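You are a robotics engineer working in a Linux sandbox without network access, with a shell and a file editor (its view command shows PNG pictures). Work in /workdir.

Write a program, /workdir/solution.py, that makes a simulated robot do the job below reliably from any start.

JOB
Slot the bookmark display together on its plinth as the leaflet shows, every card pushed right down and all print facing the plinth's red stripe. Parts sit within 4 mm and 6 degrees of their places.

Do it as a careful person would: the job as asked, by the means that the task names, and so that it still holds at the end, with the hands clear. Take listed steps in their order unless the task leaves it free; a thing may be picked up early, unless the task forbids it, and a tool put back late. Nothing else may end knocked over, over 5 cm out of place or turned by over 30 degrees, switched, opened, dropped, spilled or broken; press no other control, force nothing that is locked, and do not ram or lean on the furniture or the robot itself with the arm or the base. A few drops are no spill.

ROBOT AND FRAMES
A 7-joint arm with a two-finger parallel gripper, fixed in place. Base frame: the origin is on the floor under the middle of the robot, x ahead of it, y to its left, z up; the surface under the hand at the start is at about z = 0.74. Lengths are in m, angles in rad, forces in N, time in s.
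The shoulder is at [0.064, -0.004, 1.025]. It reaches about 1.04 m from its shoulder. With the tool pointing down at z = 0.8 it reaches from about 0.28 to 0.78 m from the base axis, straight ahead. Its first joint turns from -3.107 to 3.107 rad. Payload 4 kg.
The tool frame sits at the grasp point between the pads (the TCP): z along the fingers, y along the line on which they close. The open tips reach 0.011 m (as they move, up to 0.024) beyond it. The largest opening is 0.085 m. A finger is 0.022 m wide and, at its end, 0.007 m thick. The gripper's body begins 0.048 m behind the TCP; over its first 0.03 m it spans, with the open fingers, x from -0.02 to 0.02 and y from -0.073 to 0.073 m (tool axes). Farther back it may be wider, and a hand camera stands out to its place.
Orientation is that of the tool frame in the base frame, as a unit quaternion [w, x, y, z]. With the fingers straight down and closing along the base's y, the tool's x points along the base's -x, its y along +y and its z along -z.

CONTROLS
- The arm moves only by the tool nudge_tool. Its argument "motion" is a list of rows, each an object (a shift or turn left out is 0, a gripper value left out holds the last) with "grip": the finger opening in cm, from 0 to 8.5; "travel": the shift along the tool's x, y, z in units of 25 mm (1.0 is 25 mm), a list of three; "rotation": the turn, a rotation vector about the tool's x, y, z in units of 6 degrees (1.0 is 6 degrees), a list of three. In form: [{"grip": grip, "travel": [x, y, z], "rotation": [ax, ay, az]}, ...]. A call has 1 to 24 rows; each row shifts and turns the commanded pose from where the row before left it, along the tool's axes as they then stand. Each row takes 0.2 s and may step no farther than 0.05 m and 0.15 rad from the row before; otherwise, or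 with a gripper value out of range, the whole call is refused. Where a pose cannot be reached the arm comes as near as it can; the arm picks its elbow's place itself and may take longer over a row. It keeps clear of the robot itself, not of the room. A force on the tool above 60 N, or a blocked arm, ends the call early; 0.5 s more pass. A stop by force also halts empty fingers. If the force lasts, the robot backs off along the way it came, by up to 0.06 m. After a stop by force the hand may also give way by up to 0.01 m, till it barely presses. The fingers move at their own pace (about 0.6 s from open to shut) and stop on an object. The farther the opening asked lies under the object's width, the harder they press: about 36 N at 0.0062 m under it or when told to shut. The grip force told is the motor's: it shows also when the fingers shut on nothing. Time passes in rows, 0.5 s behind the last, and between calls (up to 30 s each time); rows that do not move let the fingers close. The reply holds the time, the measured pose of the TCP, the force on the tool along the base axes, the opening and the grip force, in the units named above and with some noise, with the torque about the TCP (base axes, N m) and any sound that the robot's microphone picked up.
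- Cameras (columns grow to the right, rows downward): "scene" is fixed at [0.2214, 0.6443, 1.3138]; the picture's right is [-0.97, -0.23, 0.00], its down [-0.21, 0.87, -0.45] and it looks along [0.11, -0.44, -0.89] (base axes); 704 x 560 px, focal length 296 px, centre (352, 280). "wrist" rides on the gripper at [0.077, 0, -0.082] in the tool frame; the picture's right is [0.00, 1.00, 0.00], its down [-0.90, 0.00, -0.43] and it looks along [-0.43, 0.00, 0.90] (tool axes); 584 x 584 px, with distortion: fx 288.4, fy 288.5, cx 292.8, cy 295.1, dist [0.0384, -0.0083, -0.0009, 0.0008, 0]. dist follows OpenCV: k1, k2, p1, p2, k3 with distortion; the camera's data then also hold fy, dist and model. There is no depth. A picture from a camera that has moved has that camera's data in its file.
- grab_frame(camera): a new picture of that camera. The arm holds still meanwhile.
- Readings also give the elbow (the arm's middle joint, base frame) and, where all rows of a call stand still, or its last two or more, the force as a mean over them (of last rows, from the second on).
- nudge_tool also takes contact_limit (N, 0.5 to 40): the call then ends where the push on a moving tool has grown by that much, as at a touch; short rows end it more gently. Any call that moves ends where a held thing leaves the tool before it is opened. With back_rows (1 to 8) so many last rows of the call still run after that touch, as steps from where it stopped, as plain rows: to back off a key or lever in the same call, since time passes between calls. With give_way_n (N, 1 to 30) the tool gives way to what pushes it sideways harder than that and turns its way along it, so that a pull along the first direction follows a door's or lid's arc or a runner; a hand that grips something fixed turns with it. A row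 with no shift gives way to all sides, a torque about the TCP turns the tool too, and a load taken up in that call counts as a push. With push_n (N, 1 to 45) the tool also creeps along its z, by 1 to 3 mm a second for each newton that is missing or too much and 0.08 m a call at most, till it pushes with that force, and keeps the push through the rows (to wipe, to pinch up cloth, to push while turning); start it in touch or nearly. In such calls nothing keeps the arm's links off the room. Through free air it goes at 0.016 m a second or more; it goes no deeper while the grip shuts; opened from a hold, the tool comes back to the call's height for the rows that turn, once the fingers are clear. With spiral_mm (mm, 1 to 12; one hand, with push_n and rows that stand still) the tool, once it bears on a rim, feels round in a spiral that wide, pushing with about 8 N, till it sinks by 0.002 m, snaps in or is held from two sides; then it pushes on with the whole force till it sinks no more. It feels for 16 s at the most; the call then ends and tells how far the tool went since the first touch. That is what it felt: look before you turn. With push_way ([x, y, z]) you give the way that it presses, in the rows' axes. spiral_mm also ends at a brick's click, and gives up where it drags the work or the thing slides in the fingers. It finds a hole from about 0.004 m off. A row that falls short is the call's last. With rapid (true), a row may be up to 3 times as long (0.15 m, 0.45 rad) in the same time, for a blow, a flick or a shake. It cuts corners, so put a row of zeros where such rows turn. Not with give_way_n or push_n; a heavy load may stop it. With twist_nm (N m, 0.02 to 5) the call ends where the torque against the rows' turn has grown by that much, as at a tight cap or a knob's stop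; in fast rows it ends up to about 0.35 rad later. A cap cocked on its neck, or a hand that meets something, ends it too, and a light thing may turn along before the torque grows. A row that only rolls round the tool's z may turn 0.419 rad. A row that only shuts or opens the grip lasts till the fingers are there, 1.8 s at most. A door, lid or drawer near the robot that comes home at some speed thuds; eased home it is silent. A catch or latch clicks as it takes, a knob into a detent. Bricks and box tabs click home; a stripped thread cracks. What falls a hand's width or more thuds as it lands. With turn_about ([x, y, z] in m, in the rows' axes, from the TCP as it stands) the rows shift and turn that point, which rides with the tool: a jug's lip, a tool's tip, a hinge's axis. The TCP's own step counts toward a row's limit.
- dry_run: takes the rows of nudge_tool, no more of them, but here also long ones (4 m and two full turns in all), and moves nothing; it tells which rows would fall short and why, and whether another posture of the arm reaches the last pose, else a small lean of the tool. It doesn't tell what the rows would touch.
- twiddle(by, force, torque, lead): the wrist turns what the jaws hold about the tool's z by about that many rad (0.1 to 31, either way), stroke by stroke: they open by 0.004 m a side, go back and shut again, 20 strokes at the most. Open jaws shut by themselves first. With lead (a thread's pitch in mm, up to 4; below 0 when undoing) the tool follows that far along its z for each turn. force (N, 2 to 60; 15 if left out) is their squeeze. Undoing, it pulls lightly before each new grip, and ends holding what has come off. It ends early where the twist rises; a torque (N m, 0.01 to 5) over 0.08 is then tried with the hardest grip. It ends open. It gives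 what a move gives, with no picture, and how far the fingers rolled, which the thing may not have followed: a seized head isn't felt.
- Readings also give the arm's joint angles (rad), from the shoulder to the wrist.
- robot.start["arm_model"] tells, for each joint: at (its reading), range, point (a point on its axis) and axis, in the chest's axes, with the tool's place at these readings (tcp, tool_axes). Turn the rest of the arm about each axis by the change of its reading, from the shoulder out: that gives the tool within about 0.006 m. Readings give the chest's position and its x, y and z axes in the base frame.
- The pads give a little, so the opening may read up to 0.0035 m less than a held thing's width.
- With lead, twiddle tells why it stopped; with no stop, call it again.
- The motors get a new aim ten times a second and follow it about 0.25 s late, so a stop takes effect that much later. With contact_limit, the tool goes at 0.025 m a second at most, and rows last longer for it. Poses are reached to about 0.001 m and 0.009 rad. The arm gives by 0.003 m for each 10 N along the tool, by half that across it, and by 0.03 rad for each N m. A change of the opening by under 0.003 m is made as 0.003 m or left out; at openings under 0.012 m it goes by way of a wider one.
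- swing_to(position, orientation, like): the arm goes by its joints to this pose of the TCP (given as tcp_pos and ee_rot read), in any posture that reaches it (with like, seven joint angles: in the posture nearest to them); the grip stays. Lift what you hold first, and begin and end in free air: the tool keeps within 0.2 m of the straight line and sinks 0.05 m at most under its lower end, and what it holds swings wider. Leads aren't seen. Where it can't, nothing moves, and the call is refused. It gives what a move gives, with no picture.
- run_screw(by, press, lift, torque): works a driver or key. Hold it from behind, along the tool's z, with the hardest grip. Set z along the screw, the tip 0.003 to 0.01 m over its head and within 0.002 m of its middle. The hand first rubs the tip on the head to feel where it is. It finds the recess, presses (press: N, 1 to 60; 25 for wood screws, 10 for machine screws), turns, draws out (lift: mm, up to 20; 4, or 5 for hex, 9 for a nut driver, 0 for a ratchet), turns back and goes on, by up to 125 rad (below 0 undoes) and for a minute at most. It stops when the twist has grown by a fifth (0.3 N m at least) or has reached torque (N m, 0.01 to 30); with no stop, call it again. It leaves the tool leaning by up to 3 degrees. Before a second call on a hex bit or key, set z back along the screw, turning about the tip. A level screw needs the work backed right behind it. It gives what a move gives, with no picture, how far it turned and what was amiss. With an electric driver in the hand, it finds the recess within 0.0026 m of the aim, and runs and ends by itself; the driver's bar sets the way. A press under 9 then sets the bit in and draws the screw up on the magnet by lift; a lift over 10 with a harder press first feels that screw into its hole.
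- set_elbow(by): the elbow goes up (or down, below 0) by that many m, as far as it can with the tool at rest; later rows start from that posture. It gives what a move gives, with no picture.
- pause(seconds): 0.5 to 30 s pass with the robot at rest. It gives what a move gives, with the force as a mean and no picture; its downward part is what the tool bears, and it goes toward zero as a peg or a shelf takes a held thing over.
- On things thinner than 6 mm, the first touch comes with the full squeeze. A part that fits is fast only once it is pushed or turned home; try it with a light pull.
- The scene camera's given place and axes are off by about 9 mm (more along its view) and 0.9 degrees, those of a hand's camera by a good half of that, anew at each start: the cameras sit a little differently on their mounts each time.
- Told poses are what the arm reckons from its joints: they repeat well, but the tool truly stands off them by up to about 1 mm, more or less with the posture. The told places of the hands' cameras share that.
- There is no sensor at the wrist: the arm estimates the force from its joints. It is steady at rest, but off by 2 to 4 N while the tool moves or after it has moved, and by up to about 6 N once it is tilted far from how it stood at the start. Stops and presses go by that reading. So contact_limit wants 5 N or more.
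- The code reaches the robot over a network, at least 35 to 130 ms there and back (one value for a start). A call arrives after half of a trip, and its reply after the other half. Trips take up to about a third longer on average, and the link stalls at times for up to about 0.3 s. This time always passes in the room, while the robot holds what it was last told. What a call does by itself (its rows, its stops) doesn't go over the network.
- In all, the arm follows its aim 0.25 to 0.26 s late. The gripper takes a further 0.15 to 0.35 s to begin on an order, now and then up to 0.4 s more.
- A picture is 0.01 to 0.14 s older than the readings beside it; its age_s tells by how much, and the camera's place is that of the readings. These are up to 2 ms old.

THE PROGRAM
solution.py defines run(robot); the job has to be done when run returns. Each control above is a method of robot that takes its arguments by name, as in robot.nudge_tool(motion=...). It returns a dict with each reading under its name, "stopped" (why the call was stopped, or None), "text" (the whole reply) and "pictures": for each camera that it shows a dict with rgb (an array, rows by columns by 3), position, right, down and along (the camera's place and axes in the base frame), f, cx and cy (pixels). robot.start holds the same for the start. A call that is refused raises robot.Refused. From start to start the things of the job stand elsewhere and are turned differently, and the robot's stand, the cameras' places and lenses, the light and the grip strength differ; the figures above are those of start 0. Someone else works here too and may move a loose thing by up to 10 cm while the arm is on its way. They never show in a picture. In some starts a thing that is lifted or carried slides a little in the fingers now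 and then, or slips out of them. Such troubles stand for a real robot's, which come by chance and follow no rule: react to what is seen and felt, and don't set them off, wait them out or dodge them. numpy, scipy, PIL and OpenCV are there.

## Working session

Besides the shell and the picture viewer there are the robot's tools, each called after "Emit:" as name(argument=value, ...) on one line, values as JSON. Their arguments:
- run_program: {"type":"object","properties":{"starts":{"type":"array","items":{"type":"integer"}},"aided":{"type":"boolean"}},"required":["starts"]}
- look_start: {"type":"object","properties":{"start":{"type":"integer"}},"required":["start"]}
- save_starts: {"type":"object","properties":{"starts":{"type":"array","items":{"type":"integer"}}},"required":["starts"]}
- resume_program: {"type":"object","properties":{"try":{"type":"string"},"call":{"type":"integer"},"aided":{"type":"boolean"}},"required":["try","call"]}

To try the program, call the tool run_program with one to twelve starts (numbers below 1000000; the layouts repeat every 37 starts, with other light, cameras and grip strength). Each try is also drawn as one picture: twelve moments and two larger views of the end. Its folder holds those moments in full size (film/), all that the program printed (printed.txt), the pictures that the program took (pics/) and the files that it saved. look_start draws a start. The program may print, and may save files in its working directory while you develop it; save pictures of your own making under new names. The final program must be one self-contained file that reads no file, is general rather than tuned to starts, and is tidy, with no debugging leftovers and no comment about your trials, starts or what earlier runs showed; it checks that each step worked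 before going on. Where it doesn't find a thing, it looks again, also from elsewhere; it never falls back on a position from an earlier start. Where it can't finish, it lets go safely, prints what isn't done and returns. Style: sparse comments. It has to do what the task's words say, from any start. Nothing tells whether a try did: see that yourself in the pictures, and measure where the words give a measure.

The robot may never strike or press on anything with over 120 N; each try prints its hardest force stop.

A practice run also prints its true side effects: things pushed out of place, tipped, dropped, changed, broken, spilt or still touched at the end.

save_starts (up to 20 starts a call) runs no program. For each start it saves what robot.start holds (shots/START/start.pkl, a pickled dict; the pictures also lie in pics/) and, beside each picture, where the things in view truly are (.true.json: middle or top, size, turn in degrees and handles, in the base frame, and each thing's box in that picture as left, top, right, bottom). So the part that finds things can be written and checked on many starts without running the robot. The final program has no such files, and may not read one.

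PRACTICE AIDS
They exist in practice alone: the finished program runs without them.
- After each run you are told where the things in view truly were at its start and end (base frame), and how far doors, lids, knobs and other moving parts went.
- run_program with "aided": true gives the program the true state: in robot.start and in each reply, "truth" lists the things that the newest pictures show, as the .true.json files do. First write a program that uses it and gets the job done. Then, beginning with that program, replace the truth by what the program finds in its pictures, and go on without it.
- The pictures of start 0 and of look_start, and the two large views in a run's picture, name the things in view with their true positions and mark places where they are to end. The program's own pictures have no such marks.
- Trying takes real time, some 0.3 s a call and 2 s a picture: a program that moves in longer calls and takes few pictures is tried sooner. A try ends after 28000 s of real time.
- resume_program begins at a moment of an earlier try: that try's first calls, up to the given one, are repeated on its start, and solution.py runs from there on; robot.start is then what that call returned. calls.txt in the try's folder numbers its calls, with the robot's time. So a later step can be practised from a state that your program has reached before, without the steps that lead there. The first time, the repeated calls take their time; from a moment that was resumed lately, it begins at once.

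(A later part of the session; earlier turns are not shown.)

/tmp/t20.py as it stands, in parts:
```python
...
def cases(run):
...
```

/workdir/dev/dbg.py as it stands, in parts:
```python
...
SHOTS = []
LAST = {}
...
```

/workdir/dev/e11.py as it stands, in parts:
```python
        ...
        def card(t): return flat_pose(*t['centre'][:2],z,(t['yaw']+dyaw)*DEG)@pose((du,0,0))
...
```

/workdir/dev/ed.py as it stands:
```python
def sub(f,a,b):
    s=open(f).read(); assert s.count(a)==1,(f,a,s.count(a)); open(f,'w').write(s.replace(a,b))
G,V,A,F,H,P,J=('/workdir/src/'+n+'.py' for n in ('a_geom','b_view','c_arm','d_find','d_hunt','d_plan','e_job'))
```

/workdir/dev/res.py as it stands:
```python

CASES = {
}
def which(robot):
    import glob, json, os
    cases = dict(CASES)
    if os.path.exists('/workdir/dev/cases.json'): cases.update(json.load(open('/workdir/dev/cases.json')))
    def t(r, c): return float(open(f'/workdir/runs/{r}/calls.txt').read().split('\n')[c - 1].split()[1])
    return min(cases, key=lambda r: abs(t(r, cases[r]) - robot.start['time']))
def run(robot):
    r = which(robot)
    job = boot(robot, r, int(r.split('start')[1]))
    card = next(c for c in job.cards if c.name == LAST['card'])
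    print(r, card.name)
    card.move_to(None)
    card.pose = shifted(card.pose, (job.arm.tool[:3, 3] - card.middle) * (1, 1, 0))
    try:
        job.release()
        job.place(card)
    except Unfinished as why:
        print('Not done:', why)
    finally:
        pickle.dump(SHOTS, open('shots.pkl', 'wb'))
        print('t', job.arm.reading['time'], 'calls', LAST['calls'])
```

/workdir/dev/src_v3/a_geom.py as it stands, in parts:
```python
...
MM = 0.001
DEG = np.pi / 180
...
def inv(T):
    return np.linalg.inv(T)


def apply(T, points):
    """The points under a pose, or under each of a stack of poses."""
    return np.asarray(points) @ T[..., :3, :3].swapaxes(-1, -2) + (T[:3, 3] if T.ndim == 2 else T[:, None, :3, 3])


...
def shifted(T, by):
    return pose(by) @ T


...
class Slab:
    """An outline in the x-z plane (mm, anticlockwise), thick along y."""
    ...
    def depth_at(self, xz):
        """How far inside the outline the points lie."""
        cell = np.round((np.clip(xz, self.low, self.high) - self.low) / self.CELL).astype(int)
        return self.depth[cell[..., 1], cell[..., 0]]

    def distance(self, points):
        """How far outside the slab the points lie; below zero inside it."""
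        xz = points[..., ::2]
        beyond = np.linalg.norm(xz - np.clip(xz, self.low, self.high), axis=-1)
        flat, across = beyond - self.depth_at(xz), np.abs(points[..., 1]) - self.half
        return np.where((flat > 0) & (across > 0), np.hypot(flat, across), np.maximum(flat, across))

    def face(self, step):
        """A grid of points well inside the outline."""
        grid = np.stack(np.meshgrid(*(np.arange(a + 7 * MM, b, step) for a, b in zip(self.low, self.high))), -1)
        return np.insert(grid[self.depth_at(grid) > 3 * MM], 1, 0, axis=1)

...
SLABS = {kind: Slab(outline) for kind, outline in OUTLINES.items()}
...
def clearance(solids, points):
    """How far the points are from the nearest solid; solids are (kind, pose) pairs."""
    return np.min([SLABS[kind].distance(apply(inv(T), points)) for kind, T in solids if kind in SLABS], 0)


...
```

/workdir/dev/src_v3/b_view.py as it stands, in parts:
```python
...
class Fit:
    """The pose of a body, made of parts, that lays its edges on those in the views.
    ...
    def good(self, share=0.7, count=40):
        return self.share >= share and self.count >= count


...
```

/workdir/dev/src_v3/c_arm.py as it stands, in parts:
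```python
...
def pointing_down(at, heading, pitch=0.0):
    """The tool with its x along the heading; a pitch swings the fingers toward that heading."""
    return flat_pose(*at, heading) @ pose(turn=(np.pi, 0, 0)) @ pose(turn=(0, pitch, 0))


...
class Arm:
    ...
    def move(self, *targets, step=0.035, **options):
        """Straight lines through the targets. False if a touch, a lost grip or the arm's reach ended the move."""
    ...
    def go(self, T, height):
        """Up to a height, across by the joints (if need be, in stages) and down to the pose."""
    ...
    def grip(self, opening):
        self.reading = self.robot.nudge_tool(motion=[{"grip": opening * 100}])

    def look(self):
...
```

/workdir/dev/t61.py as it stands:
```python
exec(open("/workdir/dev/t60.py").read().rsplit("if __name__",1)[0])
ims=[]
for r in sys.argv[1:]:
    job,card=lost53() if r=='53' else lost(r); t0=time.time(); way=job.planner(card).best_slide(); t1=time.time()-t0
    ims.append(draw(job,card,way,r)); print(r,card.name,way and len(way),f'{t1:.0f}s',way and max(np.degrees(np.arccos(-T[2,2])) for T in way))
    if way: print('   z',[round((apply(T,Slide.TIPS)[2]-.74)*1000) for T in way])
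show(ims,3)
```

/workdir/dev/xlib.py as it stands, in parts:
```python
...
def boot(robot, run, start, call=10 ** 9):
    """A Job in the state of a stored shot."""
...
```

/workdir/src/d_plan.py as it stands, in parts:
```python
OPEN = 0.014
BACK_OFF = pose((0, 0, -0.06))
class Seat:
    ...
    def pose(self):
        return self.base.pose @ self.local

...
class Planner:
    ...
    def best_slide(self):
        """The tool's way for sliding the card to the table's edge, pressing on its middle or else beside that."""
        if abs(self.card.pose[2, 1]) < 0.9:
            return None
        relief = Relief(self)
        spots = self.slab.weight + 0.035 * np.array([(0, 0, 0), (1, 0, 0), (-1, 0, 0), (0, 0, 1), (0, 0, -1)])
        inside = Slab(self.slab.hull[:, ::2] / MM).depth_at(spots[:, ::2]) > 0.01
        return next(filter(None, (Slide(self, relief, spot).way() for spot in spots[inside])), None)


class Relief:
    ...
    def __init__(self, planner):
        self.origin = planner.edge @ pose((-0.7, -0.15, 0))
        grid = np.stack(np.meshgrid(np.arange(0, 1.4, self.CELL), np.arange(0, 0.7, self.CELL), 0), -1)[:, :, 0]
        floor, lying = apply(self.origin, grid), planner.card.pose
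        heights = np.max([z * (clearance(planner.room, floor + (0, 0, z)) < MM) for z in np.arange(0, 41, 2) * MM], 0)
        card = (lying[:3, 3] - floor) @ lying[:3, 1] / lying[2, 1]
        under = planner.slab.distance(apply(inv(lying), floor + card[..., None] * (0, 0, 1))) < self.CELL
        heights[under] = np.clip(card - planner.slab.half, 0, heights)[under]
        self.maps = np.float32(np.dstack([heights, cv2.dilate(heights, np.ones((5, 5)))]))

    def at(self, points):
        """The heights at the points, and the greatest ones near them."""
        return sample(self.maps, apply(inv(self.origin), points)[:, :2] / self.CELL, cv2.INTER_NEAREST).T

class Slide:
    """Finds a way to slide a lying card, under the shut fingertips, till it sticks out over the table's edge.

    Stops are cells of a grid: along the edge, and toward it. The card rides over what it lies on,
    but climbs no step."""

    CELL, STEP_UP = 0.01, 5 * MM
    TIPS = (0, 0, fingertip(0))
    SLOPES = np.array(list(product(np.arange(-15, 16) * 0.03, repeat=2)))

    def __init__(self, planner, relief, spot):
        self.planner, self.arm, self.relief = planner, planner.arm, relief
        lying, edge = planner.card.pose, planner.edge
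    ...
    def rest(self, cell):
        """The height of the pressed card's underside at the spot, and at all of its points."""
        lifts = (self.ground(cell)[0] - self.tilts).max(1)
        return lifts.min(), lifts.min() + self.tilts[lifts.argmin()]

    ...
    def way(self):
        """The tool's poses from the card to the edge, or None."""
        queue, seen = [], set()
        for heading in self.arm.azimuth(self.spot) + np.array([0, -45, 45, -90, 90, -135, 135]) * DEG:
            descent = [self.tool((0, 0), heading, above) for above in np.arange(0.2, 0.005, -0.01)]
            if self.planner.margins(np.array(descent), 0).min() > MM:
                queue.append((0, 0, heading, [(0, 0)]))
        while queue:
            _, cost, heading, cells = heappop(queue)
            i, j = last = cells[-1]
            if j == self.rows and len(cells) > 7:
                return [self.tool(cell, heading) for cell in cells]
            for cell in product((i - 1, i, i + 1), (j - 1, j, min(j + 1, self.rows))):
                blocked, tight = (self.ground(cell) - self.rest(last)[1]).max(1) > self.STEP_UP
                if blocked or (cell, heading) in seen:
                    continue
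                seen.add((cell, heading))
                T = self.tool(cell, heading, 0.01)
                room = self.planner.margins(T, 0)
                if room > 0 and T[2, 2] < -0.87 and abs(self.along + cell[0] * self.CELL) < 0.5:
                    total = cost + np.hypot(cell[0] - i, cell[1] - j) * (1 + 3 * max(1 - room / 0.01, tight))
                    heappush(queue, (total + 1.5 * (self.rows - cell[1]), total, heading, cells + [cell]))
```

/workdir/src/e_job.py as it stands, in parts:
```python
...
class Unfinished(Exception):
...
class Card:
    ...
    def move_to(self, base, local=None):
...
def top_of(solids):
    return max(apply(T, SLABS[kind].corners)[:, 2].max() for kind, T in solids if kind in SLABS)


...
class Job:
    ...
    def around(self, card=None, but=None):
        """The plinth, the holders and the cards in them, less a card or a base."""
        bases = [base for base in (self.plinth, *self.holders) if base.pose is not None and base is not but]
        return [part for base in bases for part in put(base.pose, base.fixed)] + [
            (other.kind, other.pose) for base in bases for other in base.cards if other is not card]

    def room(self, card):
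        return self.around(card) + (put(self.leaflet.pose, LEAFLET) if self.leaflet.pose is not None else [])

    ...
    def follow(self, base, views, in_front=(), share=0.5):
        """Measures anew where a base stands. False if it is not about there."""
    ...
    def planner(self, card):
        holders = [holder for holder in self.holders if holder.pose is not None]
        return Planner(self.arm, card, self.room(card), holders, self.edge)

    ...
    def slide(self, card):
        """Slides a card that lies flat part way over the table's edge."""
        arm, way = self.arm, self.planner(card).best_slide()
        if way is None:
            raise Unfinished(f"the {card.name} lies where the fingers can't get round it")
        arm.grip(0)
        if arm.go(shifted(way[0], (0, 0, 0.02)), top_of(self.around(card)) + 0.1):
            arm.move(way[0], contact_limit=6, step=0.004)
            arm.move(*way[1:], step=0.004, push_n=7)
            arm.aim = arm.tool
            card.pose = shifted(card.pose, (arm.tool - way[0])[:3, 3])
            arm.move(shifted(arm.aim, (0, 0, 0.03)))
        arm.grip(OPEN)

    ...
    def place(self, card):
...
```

View /workdir/runs/056_start53/film.png

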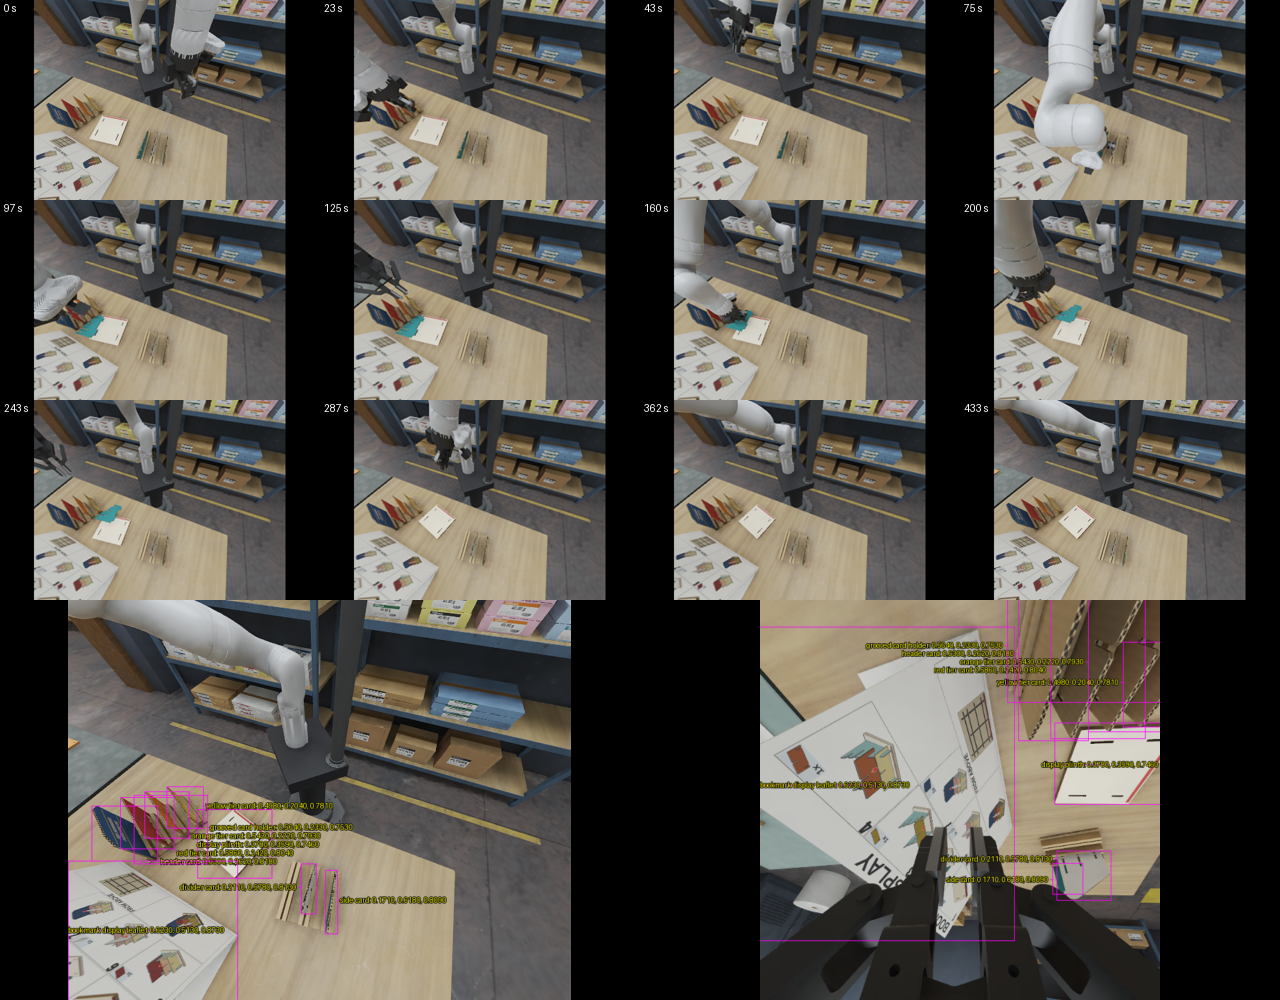

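```bash
cd /workdir; cat dev/trk.py; cat > dev/sl.py <<'EOF'

def things(job):
    job.robot.grab_frame(camera='scene'); a = LAST['truth']
    job.arm.look(); b = LAST['truth']
    return a + b
def report(job, card, tag):
    ts = things(job); E = inv(job.edge)
    def one(name, near):
        c = [t for t in ts if t['name'].startswith(name)]
        if not c: return '-'
        t = min(c, key=lambda t: np.linalg.norm(t['centre'] - near))
        return f"{(apply(E, t['centre']) * 1000).round().astype(int).tolist()} y{t['yaw']:.0f} t{t.get('tilt', 0):.0f}"
    tip = apply(job.arm.tool, Slide.TIPS)
    print(tag, 'tip', (apply(E, tip) * 1000).round().astype(int).tolist(), 'F', E[:3, :3] @ job.arm.force, 'card', one(card.kind, tip), 'plinth', one('display', tip))
def slide(self, card):
    arm, way = self.arm, self.planner(card).best_slide()
    arm.grip(0)
    arm.go(shifted(way[0], (0, 0, 0.02)), top_of(self.around(card)) + 0.1)
    report(self, card, 'over')
    arm.move(way[0], contact_limit=6, step=0.004)
    report(self, card, 'touch')
    for i in range(1, len(way), 2):
        arm.move(*way[i:i + 2], step=0.004, push_n=PUSH)
        report(self, card, i)
    raise Unfinished('test')
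Job.slide = slide
PUSH = 7
EOF
./mk dev/xlib.py dev/res.py dev/sl.py
```

```text
# practice only: redo a rescue from a stored state, printing where things truly are after each move
def run(robot):
    job = boot(robot, RUN, int(RUN.split('start')[1]))
    S = pickle.load(open(f'/workdir/runs/{RUN}/shots.pkl', 'rb'))
    card = next(c for c in job.cards if c.name == LAST['card'])
    card.move_to(None); card.pose = S[SHOT]['cards'][job.cards.index(card)][1]
    move = job.arm.move
    def m(*a, **k):
        r = move(*a, **k)
        tr = robot.grab_frame(camera='scene')['truth']
        print(len(a), k, r, 'tcp', np.round(job.arm.tool[:3, 3], 4).tolist(), 'err', p6(inv(job.arm.aim) @ job.arm.tool), 'F', job.arm.force, [(t['name'][:4], t['centre'], t['yaw']) for t in tr if t['name'].startswith(WATCH)])
        return r
    job.arm.move = m
    try: job.rescue(card)
    except (Unfinished, Dropped) as why: print('Not done:', repr(why))
    finally: pickle.dump(SHOTS, open('shots.pkl', 'wb'))
```

Emit:
resume_program(try="054_start53", call=38, aided=true)

```text
start 53: the program ran to its end; ended at 147 s after 20 calls; force stops 0; side effects: none; picture: runs/057_start53/film.png
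truly, at the start (base frame, m): display plinth middle [0.427, 0.398, 0.746], turned -34.0 degrees; yellow tier card middle [0.498, 0.204, 0.781], turned -66.0 degrees; orange tier card middle [0.542, 0.223, 0.793], turned -66.0 degrees; red tier card middle [0.586, 0.242, 0.804], turned -66.0 degrees; header card middle [0.63, 0.262, 0.818], turned -66.0 degrees; side card middle [0.261, 0.555, 0.809], turned -35.0 degrees; side card middle [0.171, 0.618, 0.809], turned -35.0 degrees; divider card middle [0.211, 0.578, 0.813], turned -35.0 degrees; grooved card holder middle [0.216, 0.586, 0.753], turned 55.0 degrees
truly, at the end (base frame, m): display plinth middle [0.427, 0.398, 0.746], turned -34.0 degrees; yellow tier card middle [0.498, 0.204, 0.781], turned -66.0 degrees; orange tier card middle [0.542, 0.223, 0.793], turned -66.0 degrees; red tier card middle [0.586, 0.242, 0.804], turned -66.0 degrees; header card middle [0.63, 0.262, 0.818], turned -66.0 degrees; side card middle [0.479, 0.363, 0.804], turned -34.0 degrees; side card middle [0.171, 0.618, 0.809], turned -35.0 degrees; divider card middle [0.211, 0.578, 0.813], turned -35.0 degrees; bookmark display leaflet middle [0.623, 0.513, 0.873], turned -47.0 degrees; grooved card holder middle [0.564, 0.233, 0.753], turned -66.0 degrees; grooved card holder middle [0.216, 0.586, 0.753], turned 55.0 degrees
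054_start53 side card 1
  seek side card 1 calls 2-17 34s base 0 true[ 0.7 -0.5 -0.5] yaw -0.3 tilt 0/0
t 146.7 calls 20
```

```bash
cd /workdir; python3 - <<'EOF'
import json
c=json.load(open('dev/cases.json')); c['054_start53']=41; json.dump(c,open('dev/cases.json','w'))
EOF
head -5 runs/057_start53/calls.txt
```

```text
1 1.6 s nudge_tool
2 1.7 s grab_frame
3 3.0 s nudge_tool
4 8.3 s swing_to
5 8.4 s grab_frame
```

Emit:
resume_program(try="054_start53", call=41, aided=true)

```text
start 53: the program ran to its end; ended at 151 s after 19 calls; force stops 0; side effects: none; picture: runs/058_start53/film.png
truly, at the start (base frame, m): display plinth middle [0.427, 0.398, 0.746], turned -34.0 degrees; yellow tier card middle [0.498, 0.204, 0.781], turned -66.0 degrees; orange tier card middle [0.542, 0.223, 0.793], turned -66.0 degrees; red tier card middle [0.586, 0.242, 0.804], turned -66.0 degrees; header card middle [0.63, 0.262, 0.818], turned -66.0 degrees; side card middle [0.261, 0.555, 0.809], turned -35.0 degrees; side card middle [0.171, 0.618, 0.809], turned -35.0 degrees; divider card middle [0.211, 0.578, 0.813], turned -35.0 degrees; grooved card holder middle [0.216, 0.586, 0.753], turned 55.0 degrees
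truly, at the end (base frame, m): display plinth middle [0.427, 0.398, 0.746], turned -34.0 degrees; yellow tier card middle [0.498, 0.204, 0.781], turned -66.0 degrees; orange tier card middle [0.542, 0.223, 0.793], turned -66.0 degrees; red tier card middle [0.586, 0.242, 0.804], turned -66.0 degrees; header card middle [0.63, 0.262, 0.818], turned -66.0 degrees; side card middle [0.478, 0.363, 0.804], turned -34.0 degrees; side card middle [0.171, 0.618, 0.809], turned -35.0 degrees; divider card middle [0.211, 0.578, 0.813], turned -35.0 degrees; bookmark display leaflet middle [0.623, 0.513, 0.873], turned -47.0 degrees; grooved card holder middle [0.564, 0.233, 0.753], turned -66.0 degrees; grooved card holder middle [0.216, 0.586, 0.753], turned 55.0 degrees
054_start53 side card 1
  seek side card 1 calls 2-16 33s base 0 true[ 0.2  0.3 -0.5] yaw -0.3 tilt 0/0
t 150.9 calls 19
```

```bash
cd /workdir; sed -n 36,72p runs/056_start53/calls.txt | tr '\n' ';'; cat dev/inject.py
```

```text
36 82.1 s nudge_tool;37 82.2 s grab_frame;38 88.5 s nudge_tool;39 90.1 s nudge_tool;40 91.1 s nudge_tool;41 92.5 s nudge_tool;42 96.6 s swing_to;43 96.7 s grab_frame;44 101.6 s swing_to;45 101.7 s grab_frame;46 106.5 s swing_to;47 106.6 s grab_frame;48 109.8 s swing_to;49 109.9 s grab_frame;50 116.2 s swing_to;51 116.3 s grab_frame;52 119.2 s swing_to;53 119.3 s grab_frame;54 125.5 s swing_to;55 125.5 s grab_frame;56 138.0 s nudge_tool;57 150.9 s swing_to;58 152.7 s nudge_tool;59 154.5 s nudge_tool;60 159.9 s nudge_tool;61 165.3 s nudge_tool;62 170.7 s nudge_tool;63 173.8 s nudge_tool;64 174.6 s nudge_tool;65 175.8 s nudge_tool;66 178.0 s nudge_tool;67 188.8 s swing_to;68 188.9 s grab_frame;69 192.8 s swing_to;70 192.8 s grab_frame;71 196.6 s swing_to;72 196.7 s grab_frame;
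# practice only: opens the fingers once, at a random point of one carry
_init0 = Job.__init__
def init_inject(self, robot):
    _init0(self, robot)
    rng = np.random.default_rng(int(np.asarray(robot.start['pictures']['scene']['rgb'], np.int64).sum()) + SALT)
    state = dict(card=self.cards[rng.choice(CHOICE)].name, rows=int(rng.integers(0, 3) if rng.random() < 0.45 else rng.integers(3, 24)))
    nudge = robot.nudge_tool
    def wrapped(**kw):
        names = []
        f = sys._getframe(1)
        while f: names.append(f.f_code.co_name); f = f.f_back
        if state['card'] == LAST.get('card') and state['rows'] is not None and 'travel' in names and 'carry' in names:
            rows = kw['motion']
            if len(rows) < 24: state['rows'] = min(state['rows'], len(rows) - 1)
            if state['rows'] < len(rows):
                i, state['rows'] = state['rows'], None
                i = min(i, 18)
                nudge(motion=rows[:i] + [dict(rows[i], grip=1.2)] + rows[i + 1:i + 4] + [{}] * 2)
                r = dict(nudge(motion=[{'grip': 0}]))
                r['stopped'] = 'the held thing left the tool'
                return r
            state['rows'] -= len(rows)
        return nudge(**kw)
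    robot.nudge_tool = wrapped
Job.__init__ = init_inject
_place = Job.place
def place_once(self, card):
    _place(self, card)
    if 'drop' in LAST: raise Unfinished('(test ends here) recovered')
Job.place = place_once
```

Emit:
resume_program(try="056_start53", call=41, aided=true)

```text
start 53: the program ran to its end; ended at 151 s after 19 calls; force stops 0; side effects: none; picture: runs/059_start53/film.png
truly, at the start (base frame, m): display plinth middle [0.427, 0.398, 0.746], turned -34.0 degrees; yellow tier card middle [0.498, 0.204, 0.781], turned -66.0 degrees; orange tier card middle [0.542, 0.223, 0.793], turned -66.0 degrees; red tier card middle [0.586, 0.242, 0.804], turned -66.0 degrees; header card middle [0.63, 0.262, 0.818], turned -66.0 degrees; side card middle [0.261, 0.555, 0.809], turned -35.0 degrees; side card middle [0.171, 0.618, 0.809], turned -35.0 degrees; divider card middle [0.211, 0.578, 0.813], turned -35.0 degrees; grooved card holder middle [0.216, 0.586, 0.753], turned 55.0 degrees
truly, at the end (base frame, m): display plinth middle [0.427, 0.398, 0.746], turned -34.0 degrees; yellow tier card middle [0.498, 0.204, 0.781], turned -66.0 degrees; orange tier card middle [0.542, 0.223, 0.793], turned -66.0 degrees; red tier card middle [0.586, 0.242, 0.804], turned -66.0 degrees; header card middle [0.63, 0.262, 0.818], turned -66.0 degrees; side card middle [0.479, 0.363, 0.804], turned -34.0 degrees; side card middle [0.171, 0.618, 0.809], turned -35.0 degrees; divider card middle [0.211, 0.578, 0.813], turned -35.0 degrees; bookmark display leaflet middle [0.623, 0.513, 0.873], turned -47.0 degrees; grooved card holder middle [0.564, 0.233, 0.753], turned -66.0 degrees; grooved card holder middle [0.216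, 0.586, 0.753], turned 55.0 degrees
054_start53 side card 1
  seek side card 1 calls 2-16 33s base 0 true[ 0.7 -0.5 -0.5] yaw -0.3 tilt 0/0
t 150.9 calls 19
```

```bash
cd /workdir; cat > dev/lay.py <<'EOF'

# practice only: lays the held side card over from its seat, then recovers it
def run(robot):
    job = boot(robot, '054_start53', 53)
    card, arm = job.cards[0], job.arm
    card.move_to(None)
    foot = job.plinth.pose @ pose((LAY_X, 0, 0))
    held = inv(card.seat.pose) @ (card.seat.pose @ pointing_down(card.grip, 0))
    def at(h, lean): return foot @ pose((0, 0, h), (0, lean * DEG, 0)) @ pose((0, 0, 0.011), (0, 0, np.pi / 2)) @ held
    arm.move(at(0.03, 0), at(0.003, 25))
    arm.grip(0.03); arm.move(arm.aim @ BACK_OFF); arm.grip(OPEN)
    card.pose = shifted(card.seat.pose, (0.03, -0.03, 0))
    try:
        job.place(card)
    except Unfinished as why:
        print('Not done:', why)
    finally:
        pickle.dump(SHOTS, open('shots.pkl', 'wb'))
        print('t', job.arm.reading['time'], 'calls', LAST['calls'])
LAY_X = 0.055
EOF
./mk dev/xlib.py dev/sl.py dev/lay.py
```

```text
(no output)
```

Emit:
resume_program(try="054_start53", call=37, aided=true)

```text
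start 53: the program ran to its end; ended at 186 s after 66 calls; force stops 0; side effects: none; picture: runs/060_start53/film.png
truly, at the start (base frame, m): display plinth middle [0.427, 0.398, 0.746], turned -34.0 degrees; yellow tier card middle [0.498, 0.204, 0.781], turned -66.0 degrees; orange tier card middle [0.542, 0.223, 0.793], turned -66.0 degrees; red tier card middle [0.586, 0.242, 0.804], turned -66.0 degrees; header card middle [0.63, 0.262, 0.818], turned -66.0 degrees; side card middle [0.261, 0.555, 0.809], turned -35.0 degrees; side card middle [0.171, 0.618, 0.809], turned -35.0 degrees; divider card middle [0.211, 0.578, 0.813], turned -35.0 degrees; grooved card holder middle [0.216, 0.586, 0.753], turned 55.0 degrees
truly, at the end (base frame, m): display plinth middle [0.426, 0.397, 0.746], turned -34.0 degrees; yellow tier card middle [0.5, 0.203, 0.781], turned -67.0 degrees; orange tier card middle [0.544, 0.222, 0.793], turned -67.0 degrees; red tier card middle [0.59, 0.236, 0.804], turned -67.0 degrees; header card middle [0.633, 0.26, 0.818], turned -67.0 degrees; side card middle [0.423, 0.294, 0.752], turned 56.0 degrees; side card middle [0.171, 0.618, 0.809], turned -35.0 degrees; divider card middle [0.211, 0.578, 0.813], turned -35.0 degrees; grooved card holder middle [0.566, 0.232, 0.753], turned -67.0 degrees; grooved card holder middle [0.216, 0.586, 0.753], turned 55.0 degrees; bookmark display leaflet middle [0.623, 0.513, 0.873], turned -47.0 degrees
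  seek side card 1 calls 4-19 34s base None true[ 0.9  0.7 -0.4] yaw 173.6 tilt 98/98
  plan none 2s
over tip [109, 270, 34] F [ 2.1 -0.7  0.7] card [126, 265, 10] y146 t98 plinth [18, 235, 6] y-34 t0
touch tip [108, 269, 15] F [ 1.3 -0.5  2.9] card [126, 265, 10] y146 t98 plinth [18, 235, 6] y-34 t0
1 tip [90, 252, 15] F [3.7 0.6 5.7] card [110, 249, 14] y93 t90 plinth [18, 235, 6] y-34 t0
3 tip [88, 233, 15] F [1.6 1.9 8.1] card [109, 230, 14] y85 t90 plinth [18, 235, 6] y-34 t0
5 tip [78, 212, 15] F [2.  2.3 5.1] card [98, 210, 14] y-35 t90 plinth [18, 235, 6] y-34 t0
7 tip [79, 193, 15] F [1.9 2.9 7.2] card [99, 193, 14] y-23 t90 plinth [18, 234, 6] y-34 t0
9 tip [71, 173, 15] F [ 4.3 -0.1  6.9] card [91, 173, 14] y55 t90 plinth [18, 234, 6] y-34 t0
11 tip [69, 153, 14] F [1.1 1.6 6.2] card [89, 161, 12] y56 t89 plinth [18, 234, 6] y-34 t0
13 tip [70, 133, 12] F [3.  0.9 5.3] card [89, 161, 12] y56 t89 plinth [18, 234, 6] y-34 t0
15 tip [60, 115, 9] F [2.  2.3 7.4] card [89, 160, 12] y56 t89 plinth [18, 234, 6] y-34 t0
17 tip [60, 93, 6] F [1.5 1.2 3.5] card [89, 159, 12] y56 t89 plinth [18, 234, 6] y-34 t0
19 tip [60, 71, 1] F [ 1.3  0.1 -0.2] card [89, 159, 12] y56 t89 plinth [18, 234, 6] y-34 t0
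21 tip [61, 56, 0] F [2.  3.4 5.7] card [89, 159, 12] y56 t89 plinth [18, 234, 6] y-34 t0
23 tip [61, 38, 0] F [0.7 4.1 7.7] card [89, 159, 12] y56 t89 plinth [18, 234, 6] y-34 t0
25 tip [61, 18, 0] F [0.  5.7 8.4] card [89, 159, 12] y56 t89 plinth [18, 234, 6] y-34 t0
  rescue side card 1 calls 19-66 63s base None 
Not done: test
t 185.5 calls 66
```

```bash
cd /workdir; python3 - <<'EOF'
exec(open('/workdir/dev/ed.py').read())
sub(P,'''        heights = np.max([z * (clearance(planner.room, floor + (0, 0, z)) < MM) for z in np.arange(0, 41, 2) * MM], 0)
        card = (lying[:3, 3] - floor) @ lying[:3, 1] / lying[2, 1]
        under = planner.slab.distance(apply(inv(lying), floor + card[..., None] * (0, 0, 1))) < self.CELL
        heights[under] = np.clip(card - planner.slab.half, 0, heights)[under]
        self.maps = np.float32(np.dstack([heights, cv2.dilate(heights, np.ones((5, 5)))]))

    def at(self, points):
        """The heights at the points, and the greatest ones near them."""
''','''        heights = np.max([z * (clearance(planner.room, floor + (0, 0, z)) < 2.5 * MM) for z in np.arange(14) * 3 * MM], 0)
        card = (lying[:3, 3] - floor) @ lying[:3, 1] / lying[2, 1]
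        under = planner.slab.distance(apply(inv(lying), floor + card[..., None] * (0, 0, 1))) < self.CELL
        heights[under] = np.clip(card - planner.slab.half, 0, heights)[under]
        self.maps = np.float32(np.dstack([cv2.dilate(heights, np.ones((size, size))) for size in (1, 3, 5, 9)]))

    def at(self, points):
        """The heights at the points, then the greatest ones within 4, 8 and 16 mm of them."""
''')
sub(P,'''                blocked, tight = (self''','''                blocked, *tight = (self''')
sub(P,'''                    total = cost + np.hypot(cell[0] - i, cell[1] - j) * (1 + 3 * max(1 - room / 0.01, tight))
''','''                    risk = np.dot(tight, (12, 6, 2)) + 6 * max(1 - room / 0.01, 0)
                    total = cost + np.hypot(cell[0] - i, cell[1] - j) * (1 + risk)
''')
sub(J,'''            arm.move(*way[1:], step=0.004, push_n=7)
            arm.aim = arm.tool
            card.pose = shifted(card.pose, (arm.tool - way[0])[:3, 3])
''','''            for first in range(1, len(way), 3):
                if not self.drag(card, way[first:first + 3]):
                    break
            arm.aim = arm.tool
''')
sub(J,'''    def slide(self, card):
''','''    def drag(self, card, stops):
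        """Moves the fingertips on while they press on the card. False if it isn't seen to follow."""
        before = apply(self.arm.tool, Slide.TIPS)
        self.arm.move(*stops, step=0.004, push_n=7)
        expected = shifted(card.pose, apply(self.arm.tool, Slide.TIPS) - before)
        fit = Fit([self.arm.look()], card.parts, expected, (0.004, 0.012, 0.004, 0.15, 0.04, 0.1),
                  (0.004,) * 3 + (0.05,) * 3, self.room(card))
        card.pose = fit.pose
        return fit.good(0.5, 20)

    def slide(self, card):
''')
EOF
python3 dev/t61.py 53 049_start0 049_start8 052_start2 052_start5 052_start13 | grep -v '^   z'
cat > dev/sl2.py <<'EOF'

def report(job, card, tag):
    ts = LAST['truth']; E = inv(job.edge)
    def one(name, near):
        c = [t for t in ts if t['name'].startswith(name)]
        if not c: return '-'
        t = min(c, key=lambda t: np.linalg.norm(t['centre'] - near))
        return f"{(apply(E, t['centre']) * 1000).round().astype(int).tolist()}"
    tip = apply(job.arm.tool, Slide.TIPS)
    print('   ', tag, 'tip', (apply(E, tip) * 1000).round().astype(int).tolist(), 'card', one(card.kind, tip), 'est', (apply(E, card.middle) * 1000).round().astype(int).tolist(), 'plinth', one('display', tip))
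_drag = Job.drag
_fit2 = Fit.__init__
def fit2(self, *a, **k): _fit2(self, *a, **k); LAST['fit'] = self
Fit.__init__ = fit2
def drag(self, card, stops):
    r = _drag(self, card, stops); report(self, card, f"{LAST['fit'].share:.2f} {LAST['fit'].count}"); return r
Job.drag = drag
EOF
./mk dev/xlib.py dev/sl2.py dev/lay.py
```

```text
53 side card 1 29 1s 0.0
049_start0 side card 1 32 1s 0.0
049_start8 yellow tier 63 1s 14.000000000000027
052_start2 red tier 10 1s 0.0
052_start5 divider 49 1s 8.49999999999996
052_start13 header 51 4s 21.999999999999996
```

View /workdir/v/m.png

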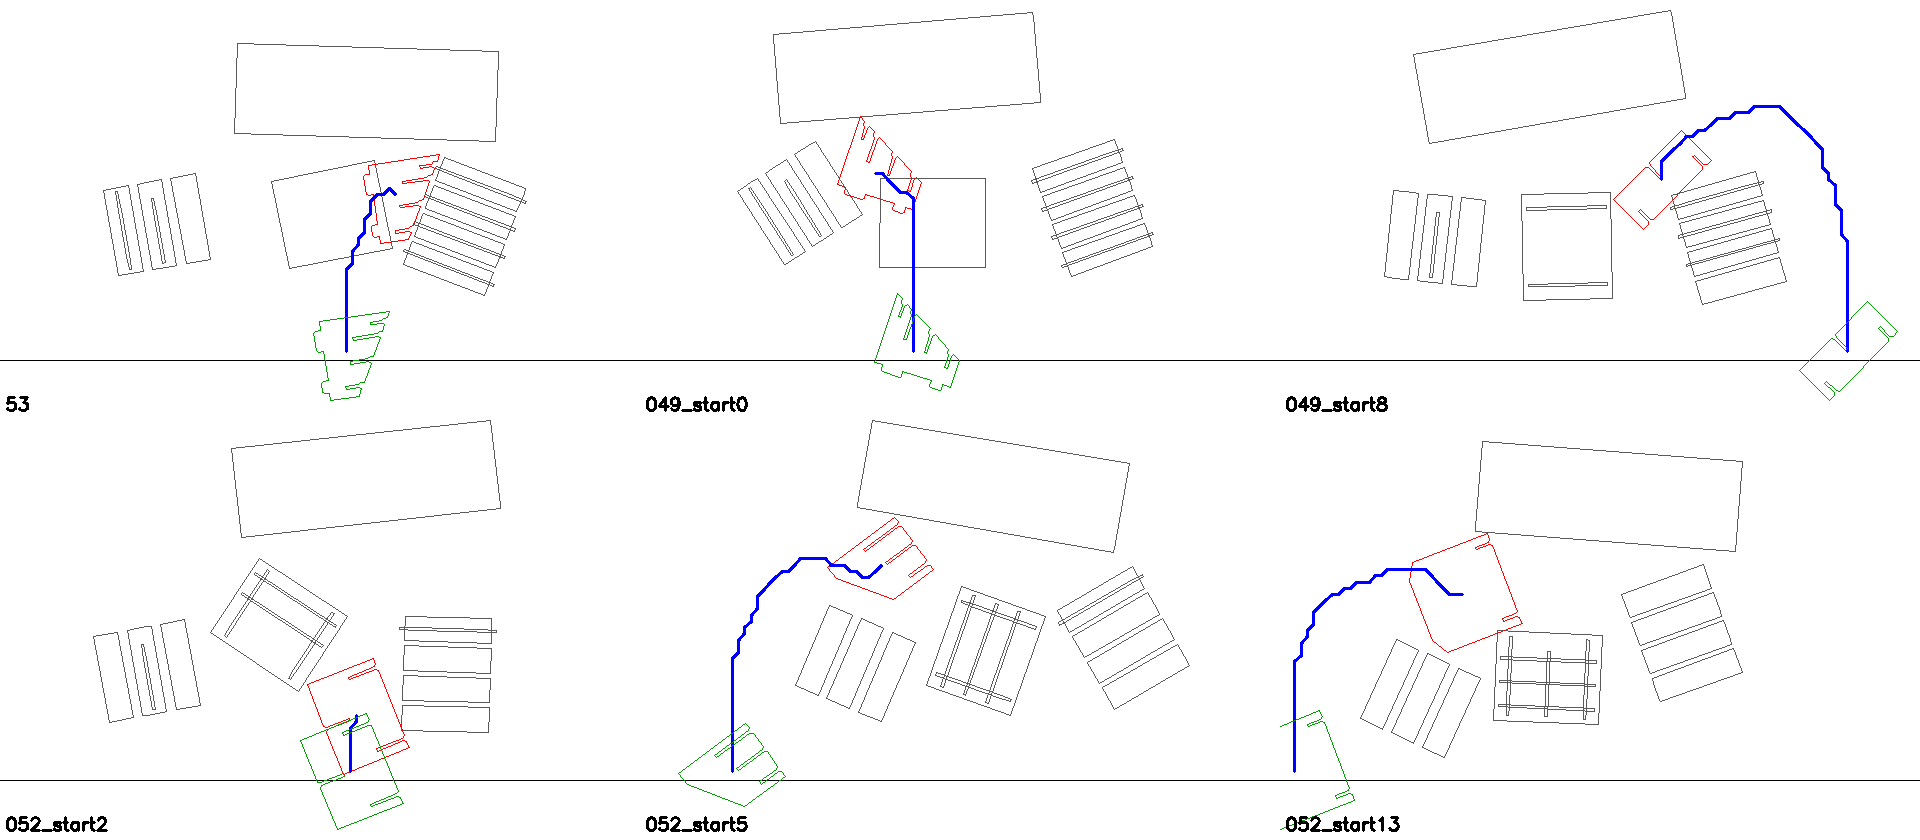

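Emit:
resume_program(try="054_start53", call=37, aided=true)

```text
start 53: the program ran to its end; ended at 724 s after 220 calls; force stops 0; side effects: none; picture: runs/061_start53/film.png
truly, at the start (base frame, m): display plinth middle [0.427, 0.398, 0.746], turned -34.0 degrees; yellow tier card middle [0.498, 0.204, 0.781], turned -66.0 degrees; orange tier card middle [0.542, 0.223, 0.793], turned -66.0 degrees; red tier card middle [0.586, 0.242, 0.804], turned -66.0 degrees; header card middle [0.63, 0.262, 0.818], turned -66.0 degrees; side card middle [0.261, 0.555, 0.809], turned -35.0 degrees; side card middle [0.171, 0.618, 0.809], turned -35.0 degrees; divider card middle [0.211, 0.578, 0.813], turned -35.0 degrees; grooved card holder middle [0.216, 0.586, 0.753], turned 55.0 degrees
truly, at the end (base frame, m): display plinth middle [0.384, 0.414, 0.746], turned -39.0 degrees; yellow tier card middle [0.499, 0.206, 0.781], turned -67.0 degrees; orange tier card middle [0.545, 0.221, 0.793], turned -67.0 degrees; red tier card middle [0.59, 0.235, 0.804], turned -67.0 degrees; header card middle [0.632, 0.26, 0.818], turned -67.0 degrees; side card middle [0.433, 0.374, 0.804], turned -39.0 degrees; side card middle [0.169, 0.613, 0.809], turned -35.0 degrees; divider card middle [0.207, 0.575, 0.813], turned -35.0 degrees; grooved card holder middle [0.214, 0.582, 0.753], turned 55.0 degrees; bookmark display leaflet middle [0.623, 0.513, 0.873], turned -47.0 degrees; grooved card holder middle [0.566, 0.232, 0.753], turned -67.0 degrees
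  seek side card 1 calls 4-19 34s base None true[ 0.9  0.1 -0.8] yaw -178.8 tilt 96/97
  plan none 1s
    0.38 326 tip [97, 269, 15] card [127, 264, 9] est [120, 262, 10] plinth [7, 233, 6]
  slide side card 1 calls 19-27 37s base None 
  rescue side card 1 calls 19-27 37s base None 
  seek side card 1 calls 27-42 42s base None true[ 0.5  1.2 -0.3] yaw -178.1 tilt 96/97
  plan none 1s
    0.25 351 tip [80, 254, 15] card [109, 256, 13] est [95, 253, 12] plinth [-6, 228, 6]
  slide side card 1 calls 42-50 37s base None 
  rescue side card 1 calls 42-50 37s base None 
  seek side card 1 calls 50-65 42s base None true[ 0.5  0.9 -0.8] yaw -178.1 tilt 97/97
  plan none 1s
    0.29 372 tip [81, 234, 15] card [101, 235, 10] est [99, 230, 17] plinth [-14, 220, 6]
  slide side card 1 calls 65-73 35s base None 
  rescue side card 1 calls 65-73 35s base None 
  seek side card 1 calls 73-88 42s base None true[0.3 1.  0. ] yaw -177.9 tilt 97/97
  plan none 1s
    0.48 390 tip [74, 215, 15] card [96, 215, 13] est [95, 209, 19] plinth [-20, 217, 6]
  slide side card 1 calls 88-96 35s base None 
  rescue side card 1 calls 88-96 35s base None 
  seek side card 1 calls 96-111 42s base None true[ 0.6  0.6 -0.5] yaw -178.1 tilt 97/97
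  plan none 1s
    0.84 387 tip [60, 195, 15] card [80, 188, 14] est [80, 189, 13] plinth [-23, 215, 6]
    0.84 387 tip [50, 165, 15] card [69, 159, 14] est [70, 159, 13] plinth [-23, 215, 6]
    0.88 385 tip [38, 136, 15] card [58, 134, 11] est [58, 134, 11] plinth [-23, 215, 6]
    0.17 379 tip [38, 106, 10] card [58, 132, 11] est [54, 100, -1] plinth [-23, 215, 6]
  slide side card 1 calls 111-125 43s base None 
  rescue side card 1 calls 111-125 43s base None 
  seek side card 1 calls 125-140 41s base None true[0.  0.4 0.1] yaw 91.8 tilt 90/90
  plan cost 9.4 open 0.017 pitch -42 at [12.1 13.7 98.8] 2s
  rescue side card 1 calls 140-147 33s base None 
  seek side card 1 calls 147-162 41s base None true[ 0.1  0.5 -0.1] yaw 91.8 tilt 90/90
  plan cost 10.2 open 0.021 pitch -52 at [13.9 16.1 95.5] 2s
  refused swing_to ['stand', 'rescue'] it found no way there; nothing moved
  feel side card 1
  stand side card 1 calls 172-195 47s base 1 
  rescue side card 1 calls 162-195 91s base 1 
t 724.0 calls 219
```

```bash
cd /workdir; python3 - <<'EOF'
exec(open('/workdir/dev/ed.py').read())
sub(P,'''        """The tool's way for sliding the card to the table's edge, pressing on its middle or else beside that."""''',
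'''        """The tool's way for sliding the card to the table's edge, pressing as near its middle as may be."""''')
sub(P,'''        spots = self.slab.weight + 0.035 * np.array([(0, 0, 0), (1, 0, 0), (-1, 0, 0), (0, 0, 1), (0, 0, -1)])
        inside = Slab(self.slab.hull[:, ::2] / MM).depth_at(spots[:, ::2]) > 0.01
        return next(filter(None, (Slide(self, relief, spot).way() for spot in spots[inside])), None)
''','''        spots = sorted(self.slab.face(0.011), key=lambda spot: np.linalg.norm(spot - self.slab.weight))
        return next(filter(None, (Slide(self, relief, spot).way() for spot in spots)), None)
''')
sub(P,'''    Stops are cells of a grid: along the edge, and toward it. The card rides over what it lies on,
    but climbs no step."""''','''    Stops are cells of a grid: along the edge, and toward it. The card rides over what it lies on,
    but never uphill, which would shove that along."""''')
sub(P,'''                if blocked or (cell, heading) in seen:
''','''                if blocked or (cell, heading) in seen or self.rest(cell)[0] > self.rest(last)[0] + 0.4 * MM:
''')
EOF
python3 - <<'EOF'
import re
s=open('/workdir/dev/t61.py').read()
s=s.replace("if way: print('   z'","if way: print('   spot',(apply(inv(card.pose),apply(way[0],Slide.TIPS))-SLABS[card.kind].weight)*1000,'z'")
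open('/workdir/dev/t61.py','w').write(s)
EOF
python3 dev/t61.py 53 049_start0 049_start8 052_start2 052_start5 052_start13 | cut -c1-200;  ./mk dev/xlib.py dev/sl2.py dev/lay.py
```

```text
53 side card 1 27 1s 0.0
   spot [-14.66   2.35 -20.35] z [16, 16, 16, 16, 16, 16, 16, 16, 16, 16, 16, 16, 15, 14, 13, 12, 11, 11, 11, 4, 4, 4, 4, 4, 4, 4, 4]
049_start0 side card 1 32 1s 0.0
   spot [-3.67  2.24  1.81] z [17, 16, 16, 16, 16, 16, 16, 16, 16, 16, 16, 16, 16, 16, 16, 16, 16, 16, 15, 14, 13, 12, 12, 11, 10, 10, 9, 4, 4, 4, 4, 4]
049_start8 yellow tier 61 1s 12.499999999999972
   spot [-5.54 -1.86  2.03] z [7, 7, 7, 7, 7, 7, 4, 4, 4, 4, 4, 4, 4, 4, 4, 4, 4, 4, 4, 4, 4, 4, 4, 4, 4, 4, 4, 4, 4, 4, 4, 4, 4, 4, 4, 4, 4, 4, 4, 4, 4, 4, 4, 4, 4, 4, 4, 4, 4, 4, 4, 4, 4, 4, 4, 4, 4
052_start2 red tier 9 1s 0.0
   spot [5.42 2.06 0.88] z [7, 4, 4, 4, 4, 4, 4, 4, 4]
052_start5 divider 49 2s 8.999999999999984
   spot [ 2.94 -2.51 -3.52] z [4, 4, 4, 4, 4, 4, 4, 4, 4, 4, 4, 4, 4, 4, 4, 4, 4, 4, 4, 4, 4, 4, 4, 4, 4, 4, 4, 4, 4, 4, 4, 4, 4, 4, 4, 4, 4, 4, 4, 4, 4, 4, 4, 4, 4, 4, 4, 4, 4]
052_start13 header 50 4s 21.0
   spot [ 5.12  3.34 -2.07] z [10, 10, 4, 4, 4, 4, 4, 4, 4, 4, 4, 4, 4, 4, 4, 4, 4, 4, 4, 4, 4, 4, 4, 4, 4, 4, 4, 4, 4, 4, 4, 4, 4, 4, 4, 4, 4, 4, 4, 4, 4, 4, 4, 4, 4, 4, 4, 4, 4, 4]
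```

Emit:
resume_program(try="054_start53", call=37, aided=true)

```text
start 53: the program ran to its end; ended at 384 s after 137 calls; force stops 0; side effects: none; picture: runs/062_start53/film.png
truly, at the start (base frame, m): display plinth middle [0.427, 0.398, 0.746], turned -34.0 degrees; yellow tier card middle [0.498, 0.204, 0.781], turned -66.0 degrees; orange tier card middle [0.542, 0.223, 0.793], turned -66.0 degrees; red tier card middle [0.586, 0.242, 0.804], turned -66.0 degrees; header card middle [0.63, 0.262, 0.818], turned -66.0 degrees; side card middle [0.261, 0.555, 0.809], turned -35.0 degrees; side card middle [0.171, 0.618, 0.809], turned -35.0 degrees; divider card middle [0.211, 0.578, 0.813], turned -35.0 degrees; grooved card holder middle [0.216, 0.586, 0.753], turned 55.0 degrees
truly, at the end (base frame, m): display plinth middle [0.425, 0.397, 0.746], turned -34.0 degrees; yellow tier card middle [0.498, 0.206, 0.781], turned -67.0 degrees; orange tier card middle [0.544, 0.222, 0.793], turned -67.0 degrees; red tier card middle [0.59, 0.237, 0.804], turned -67.0 degrees; header card middle [0.633, 0.26, 0.818], turned -67.0 degrees; side card middle [0.476, 0.363, 0.804], turned -34.0 degrees; side card middle [0.175, 0.62, 0.809], turned -33.0 degrees; divider card middle [0.216, 0.582, 0.813], turned -33.0 degrees; bookmark display leaflet middle [0.623, 0.513, 0.873], turned -47.0 degrees; grooved card holder middle [0.566, 0.231, 0.753], turned -67.0 degrees; grooved card holder middle [0.222, 0.59, 0.753], turned 57.0 degrees
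  seek side card 1 calls 4-19 34s base None true[ 0.6  0.7 -0.2] yaw 173.4 tilt 98/98
  plan none 1s
    0.92 299 tip [61, 236, 16] card [98, 242, 14] est [98, 243, 13] plinth [18, 235, 6]
    0.86 297 tip [50, 206, 15] card [88, 216, 14] est [88, 216, 13] plinth [18, 234, 6]
    0.87 315 tip [49, 178, 15] card [86, 188, 14] est [87, 188, 13] plinth [18, 234, 6]
    0.36 304 tip [42, 147, 14] card [86, 167, 13] est [83, 159, 21] plinth [18, 234, 6]
  slide side card 1 calls 19-33 47s base None 
  rescue side card 1 calls 19-33 47s base None 
  refused swing_to ['look_round', 'seek'] it found no way there; nothing moved
  refused swing_to ['look_round', 'seek'] it found no way there; nothing moved
  stop ['look_round', 'seek', 'place'] None call 41
  seek side card 1 calls 33-52 45s base None true[ 0.4  0.6 -0.2] yaw 70.0 tilt 90/90
  plan cost 7.4 open 0.02 pitch -42 at [-33.2  14.6  72.7] 2s
  refused swing_to ['stand', 'rescue'] it found no way there; nothing moved
  feel side card 1
  no press side card 1 call 83
  feel side card 1
  no press side card 1 call 97
  feel side card 1
  stand side card 1 calls 62-110 86s base 1 
  rescue side card 1 calls 52-110 132s base 1 
t 383.8 calls 134
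```

```bash
cd /workdir; cat > /tmp/d.py <<'EOF'

_drag = Job.drag
_fit2 = Fit.__init__
def fit2(self, *a, **k): _fit2(self, *a, **k); LAST['fit'] = self
Fit.__init__ = fit2
def drag(self, card, stops):
    r = _drag(self, card, stops); print(f"{LAST['fit'].share:.2f}/{LAST['fit'].count}", end=' '); return r
Job.drag = drag
EOF
cp /tmp/d.py dev/sl3.py; ./mk dev/xlib.py dev/sl3.py dev/res.py
```

```text
(no output)
```

Emit:
resume_program(try="052_start5", call=208, aided=true)

```text
start 5: the program ran to its end; ended at 694 s after 131 calls; force stops 0; side effects: none; picture: runs/063_start5/film.png
truly, at the start (base frame, m): display plinth middle [0.461, 0.4, 0.746], turned -154.0 degrees; yellow tier card middle [0.613, 0.186, 0.781], turned -15.0 degrees; orange tier card middle [0.625, 0.232, 0.793], turned -15.0 degrees; red tier card middle [0.637, 0.279, 0.804], turned -15.0 degrees; header card middle [0.65, 0.325, 0.818], turned -15.0 degrees; side card middle [0.319, 0.482, 0.809], turned -68.0 degrees; side card middle [0.278, 0.584, 0.809], turned -68.0 degrees; divider card middle [0.289, 0.529, 0.813], turned -68.0 degrees; grooved card holder middle [0.631, 0.256, 0.753], turned -15.0 degrees; grooved card holder middle [0.298, 0.533, 0.753], turned 22.0 degrees; bookmark display leaflet middle [0.678, 0.592, 0.873], turned -55.0 degrees
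truly, at the end (base frame, m): display plinth middle [0.461, 0.398, 0.746], turned -155.0 degrees; yellow tier card middle [0.44, 0.442, 0.787], turned -155.0 degrees; orange tier card middle [0.456, 0.406, 0.799], turned -155.0 degrees; red tier card middle [0.473, 0.372, 0.81], turned -155.0 degrees; header card middle [0.65, 0.326, 0.818], turned -15.0 degrees; side card middle [0.405, 0.372, 0.804], turned -155.0 degrees; side card middle [0.517, 0.425, 0.804], turned -155.0 degrees; divider card middle [0.456, 0.408, 0.819], turned -155.0 degrees; grooved card holder middle [0.299, 0.532, 0.753], turned 22.0 degrees; grooved card holder middle [0.631, 0.256, 0.753], turned -15.0 degrees; bookmark display leaflet middle [0.678, 0.592, 0.873], turned -55.0 degrees
052_start5 divider
  refused swing_to ['look_round', 'seek'] it found no way there; nothing moved
  refused swing_to ['look_round', 'seek'] it found no way there; nothing moved
  stop ['look_round', 'seek', 'place'] None call 23
  seek divider calls 2-26 71s base None true[-0.8 -0.5  0.7] yaw 2.6 tilt 90/90
  plan none 2s
0.96/286 0.92/298 0.94/314 0.95/321 0.95/320 0.96/321 0.94/310 0.95/302 0.94/305 0.93/306 0.95/305 0.97/303 0.95/301 0.96/301 0.94/301 0.92/300   slide divider calls 26-64 68s base None 
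  rescue divider calls 26-64 68s base None 
  seek divider calls 64-79 43s base None true[-0.6  0.8 -0.3] yaw 126.1 tilt 91/90
  plan cost 2.9 open 0.026 pitch 33 at [-38.4  -8.5  96.3] 3s
  feel divider
  stand divider calls 89-105 36s base 1 
  rescue divider calls 79-105 76s base 1 
t 693.7 calls 129
```

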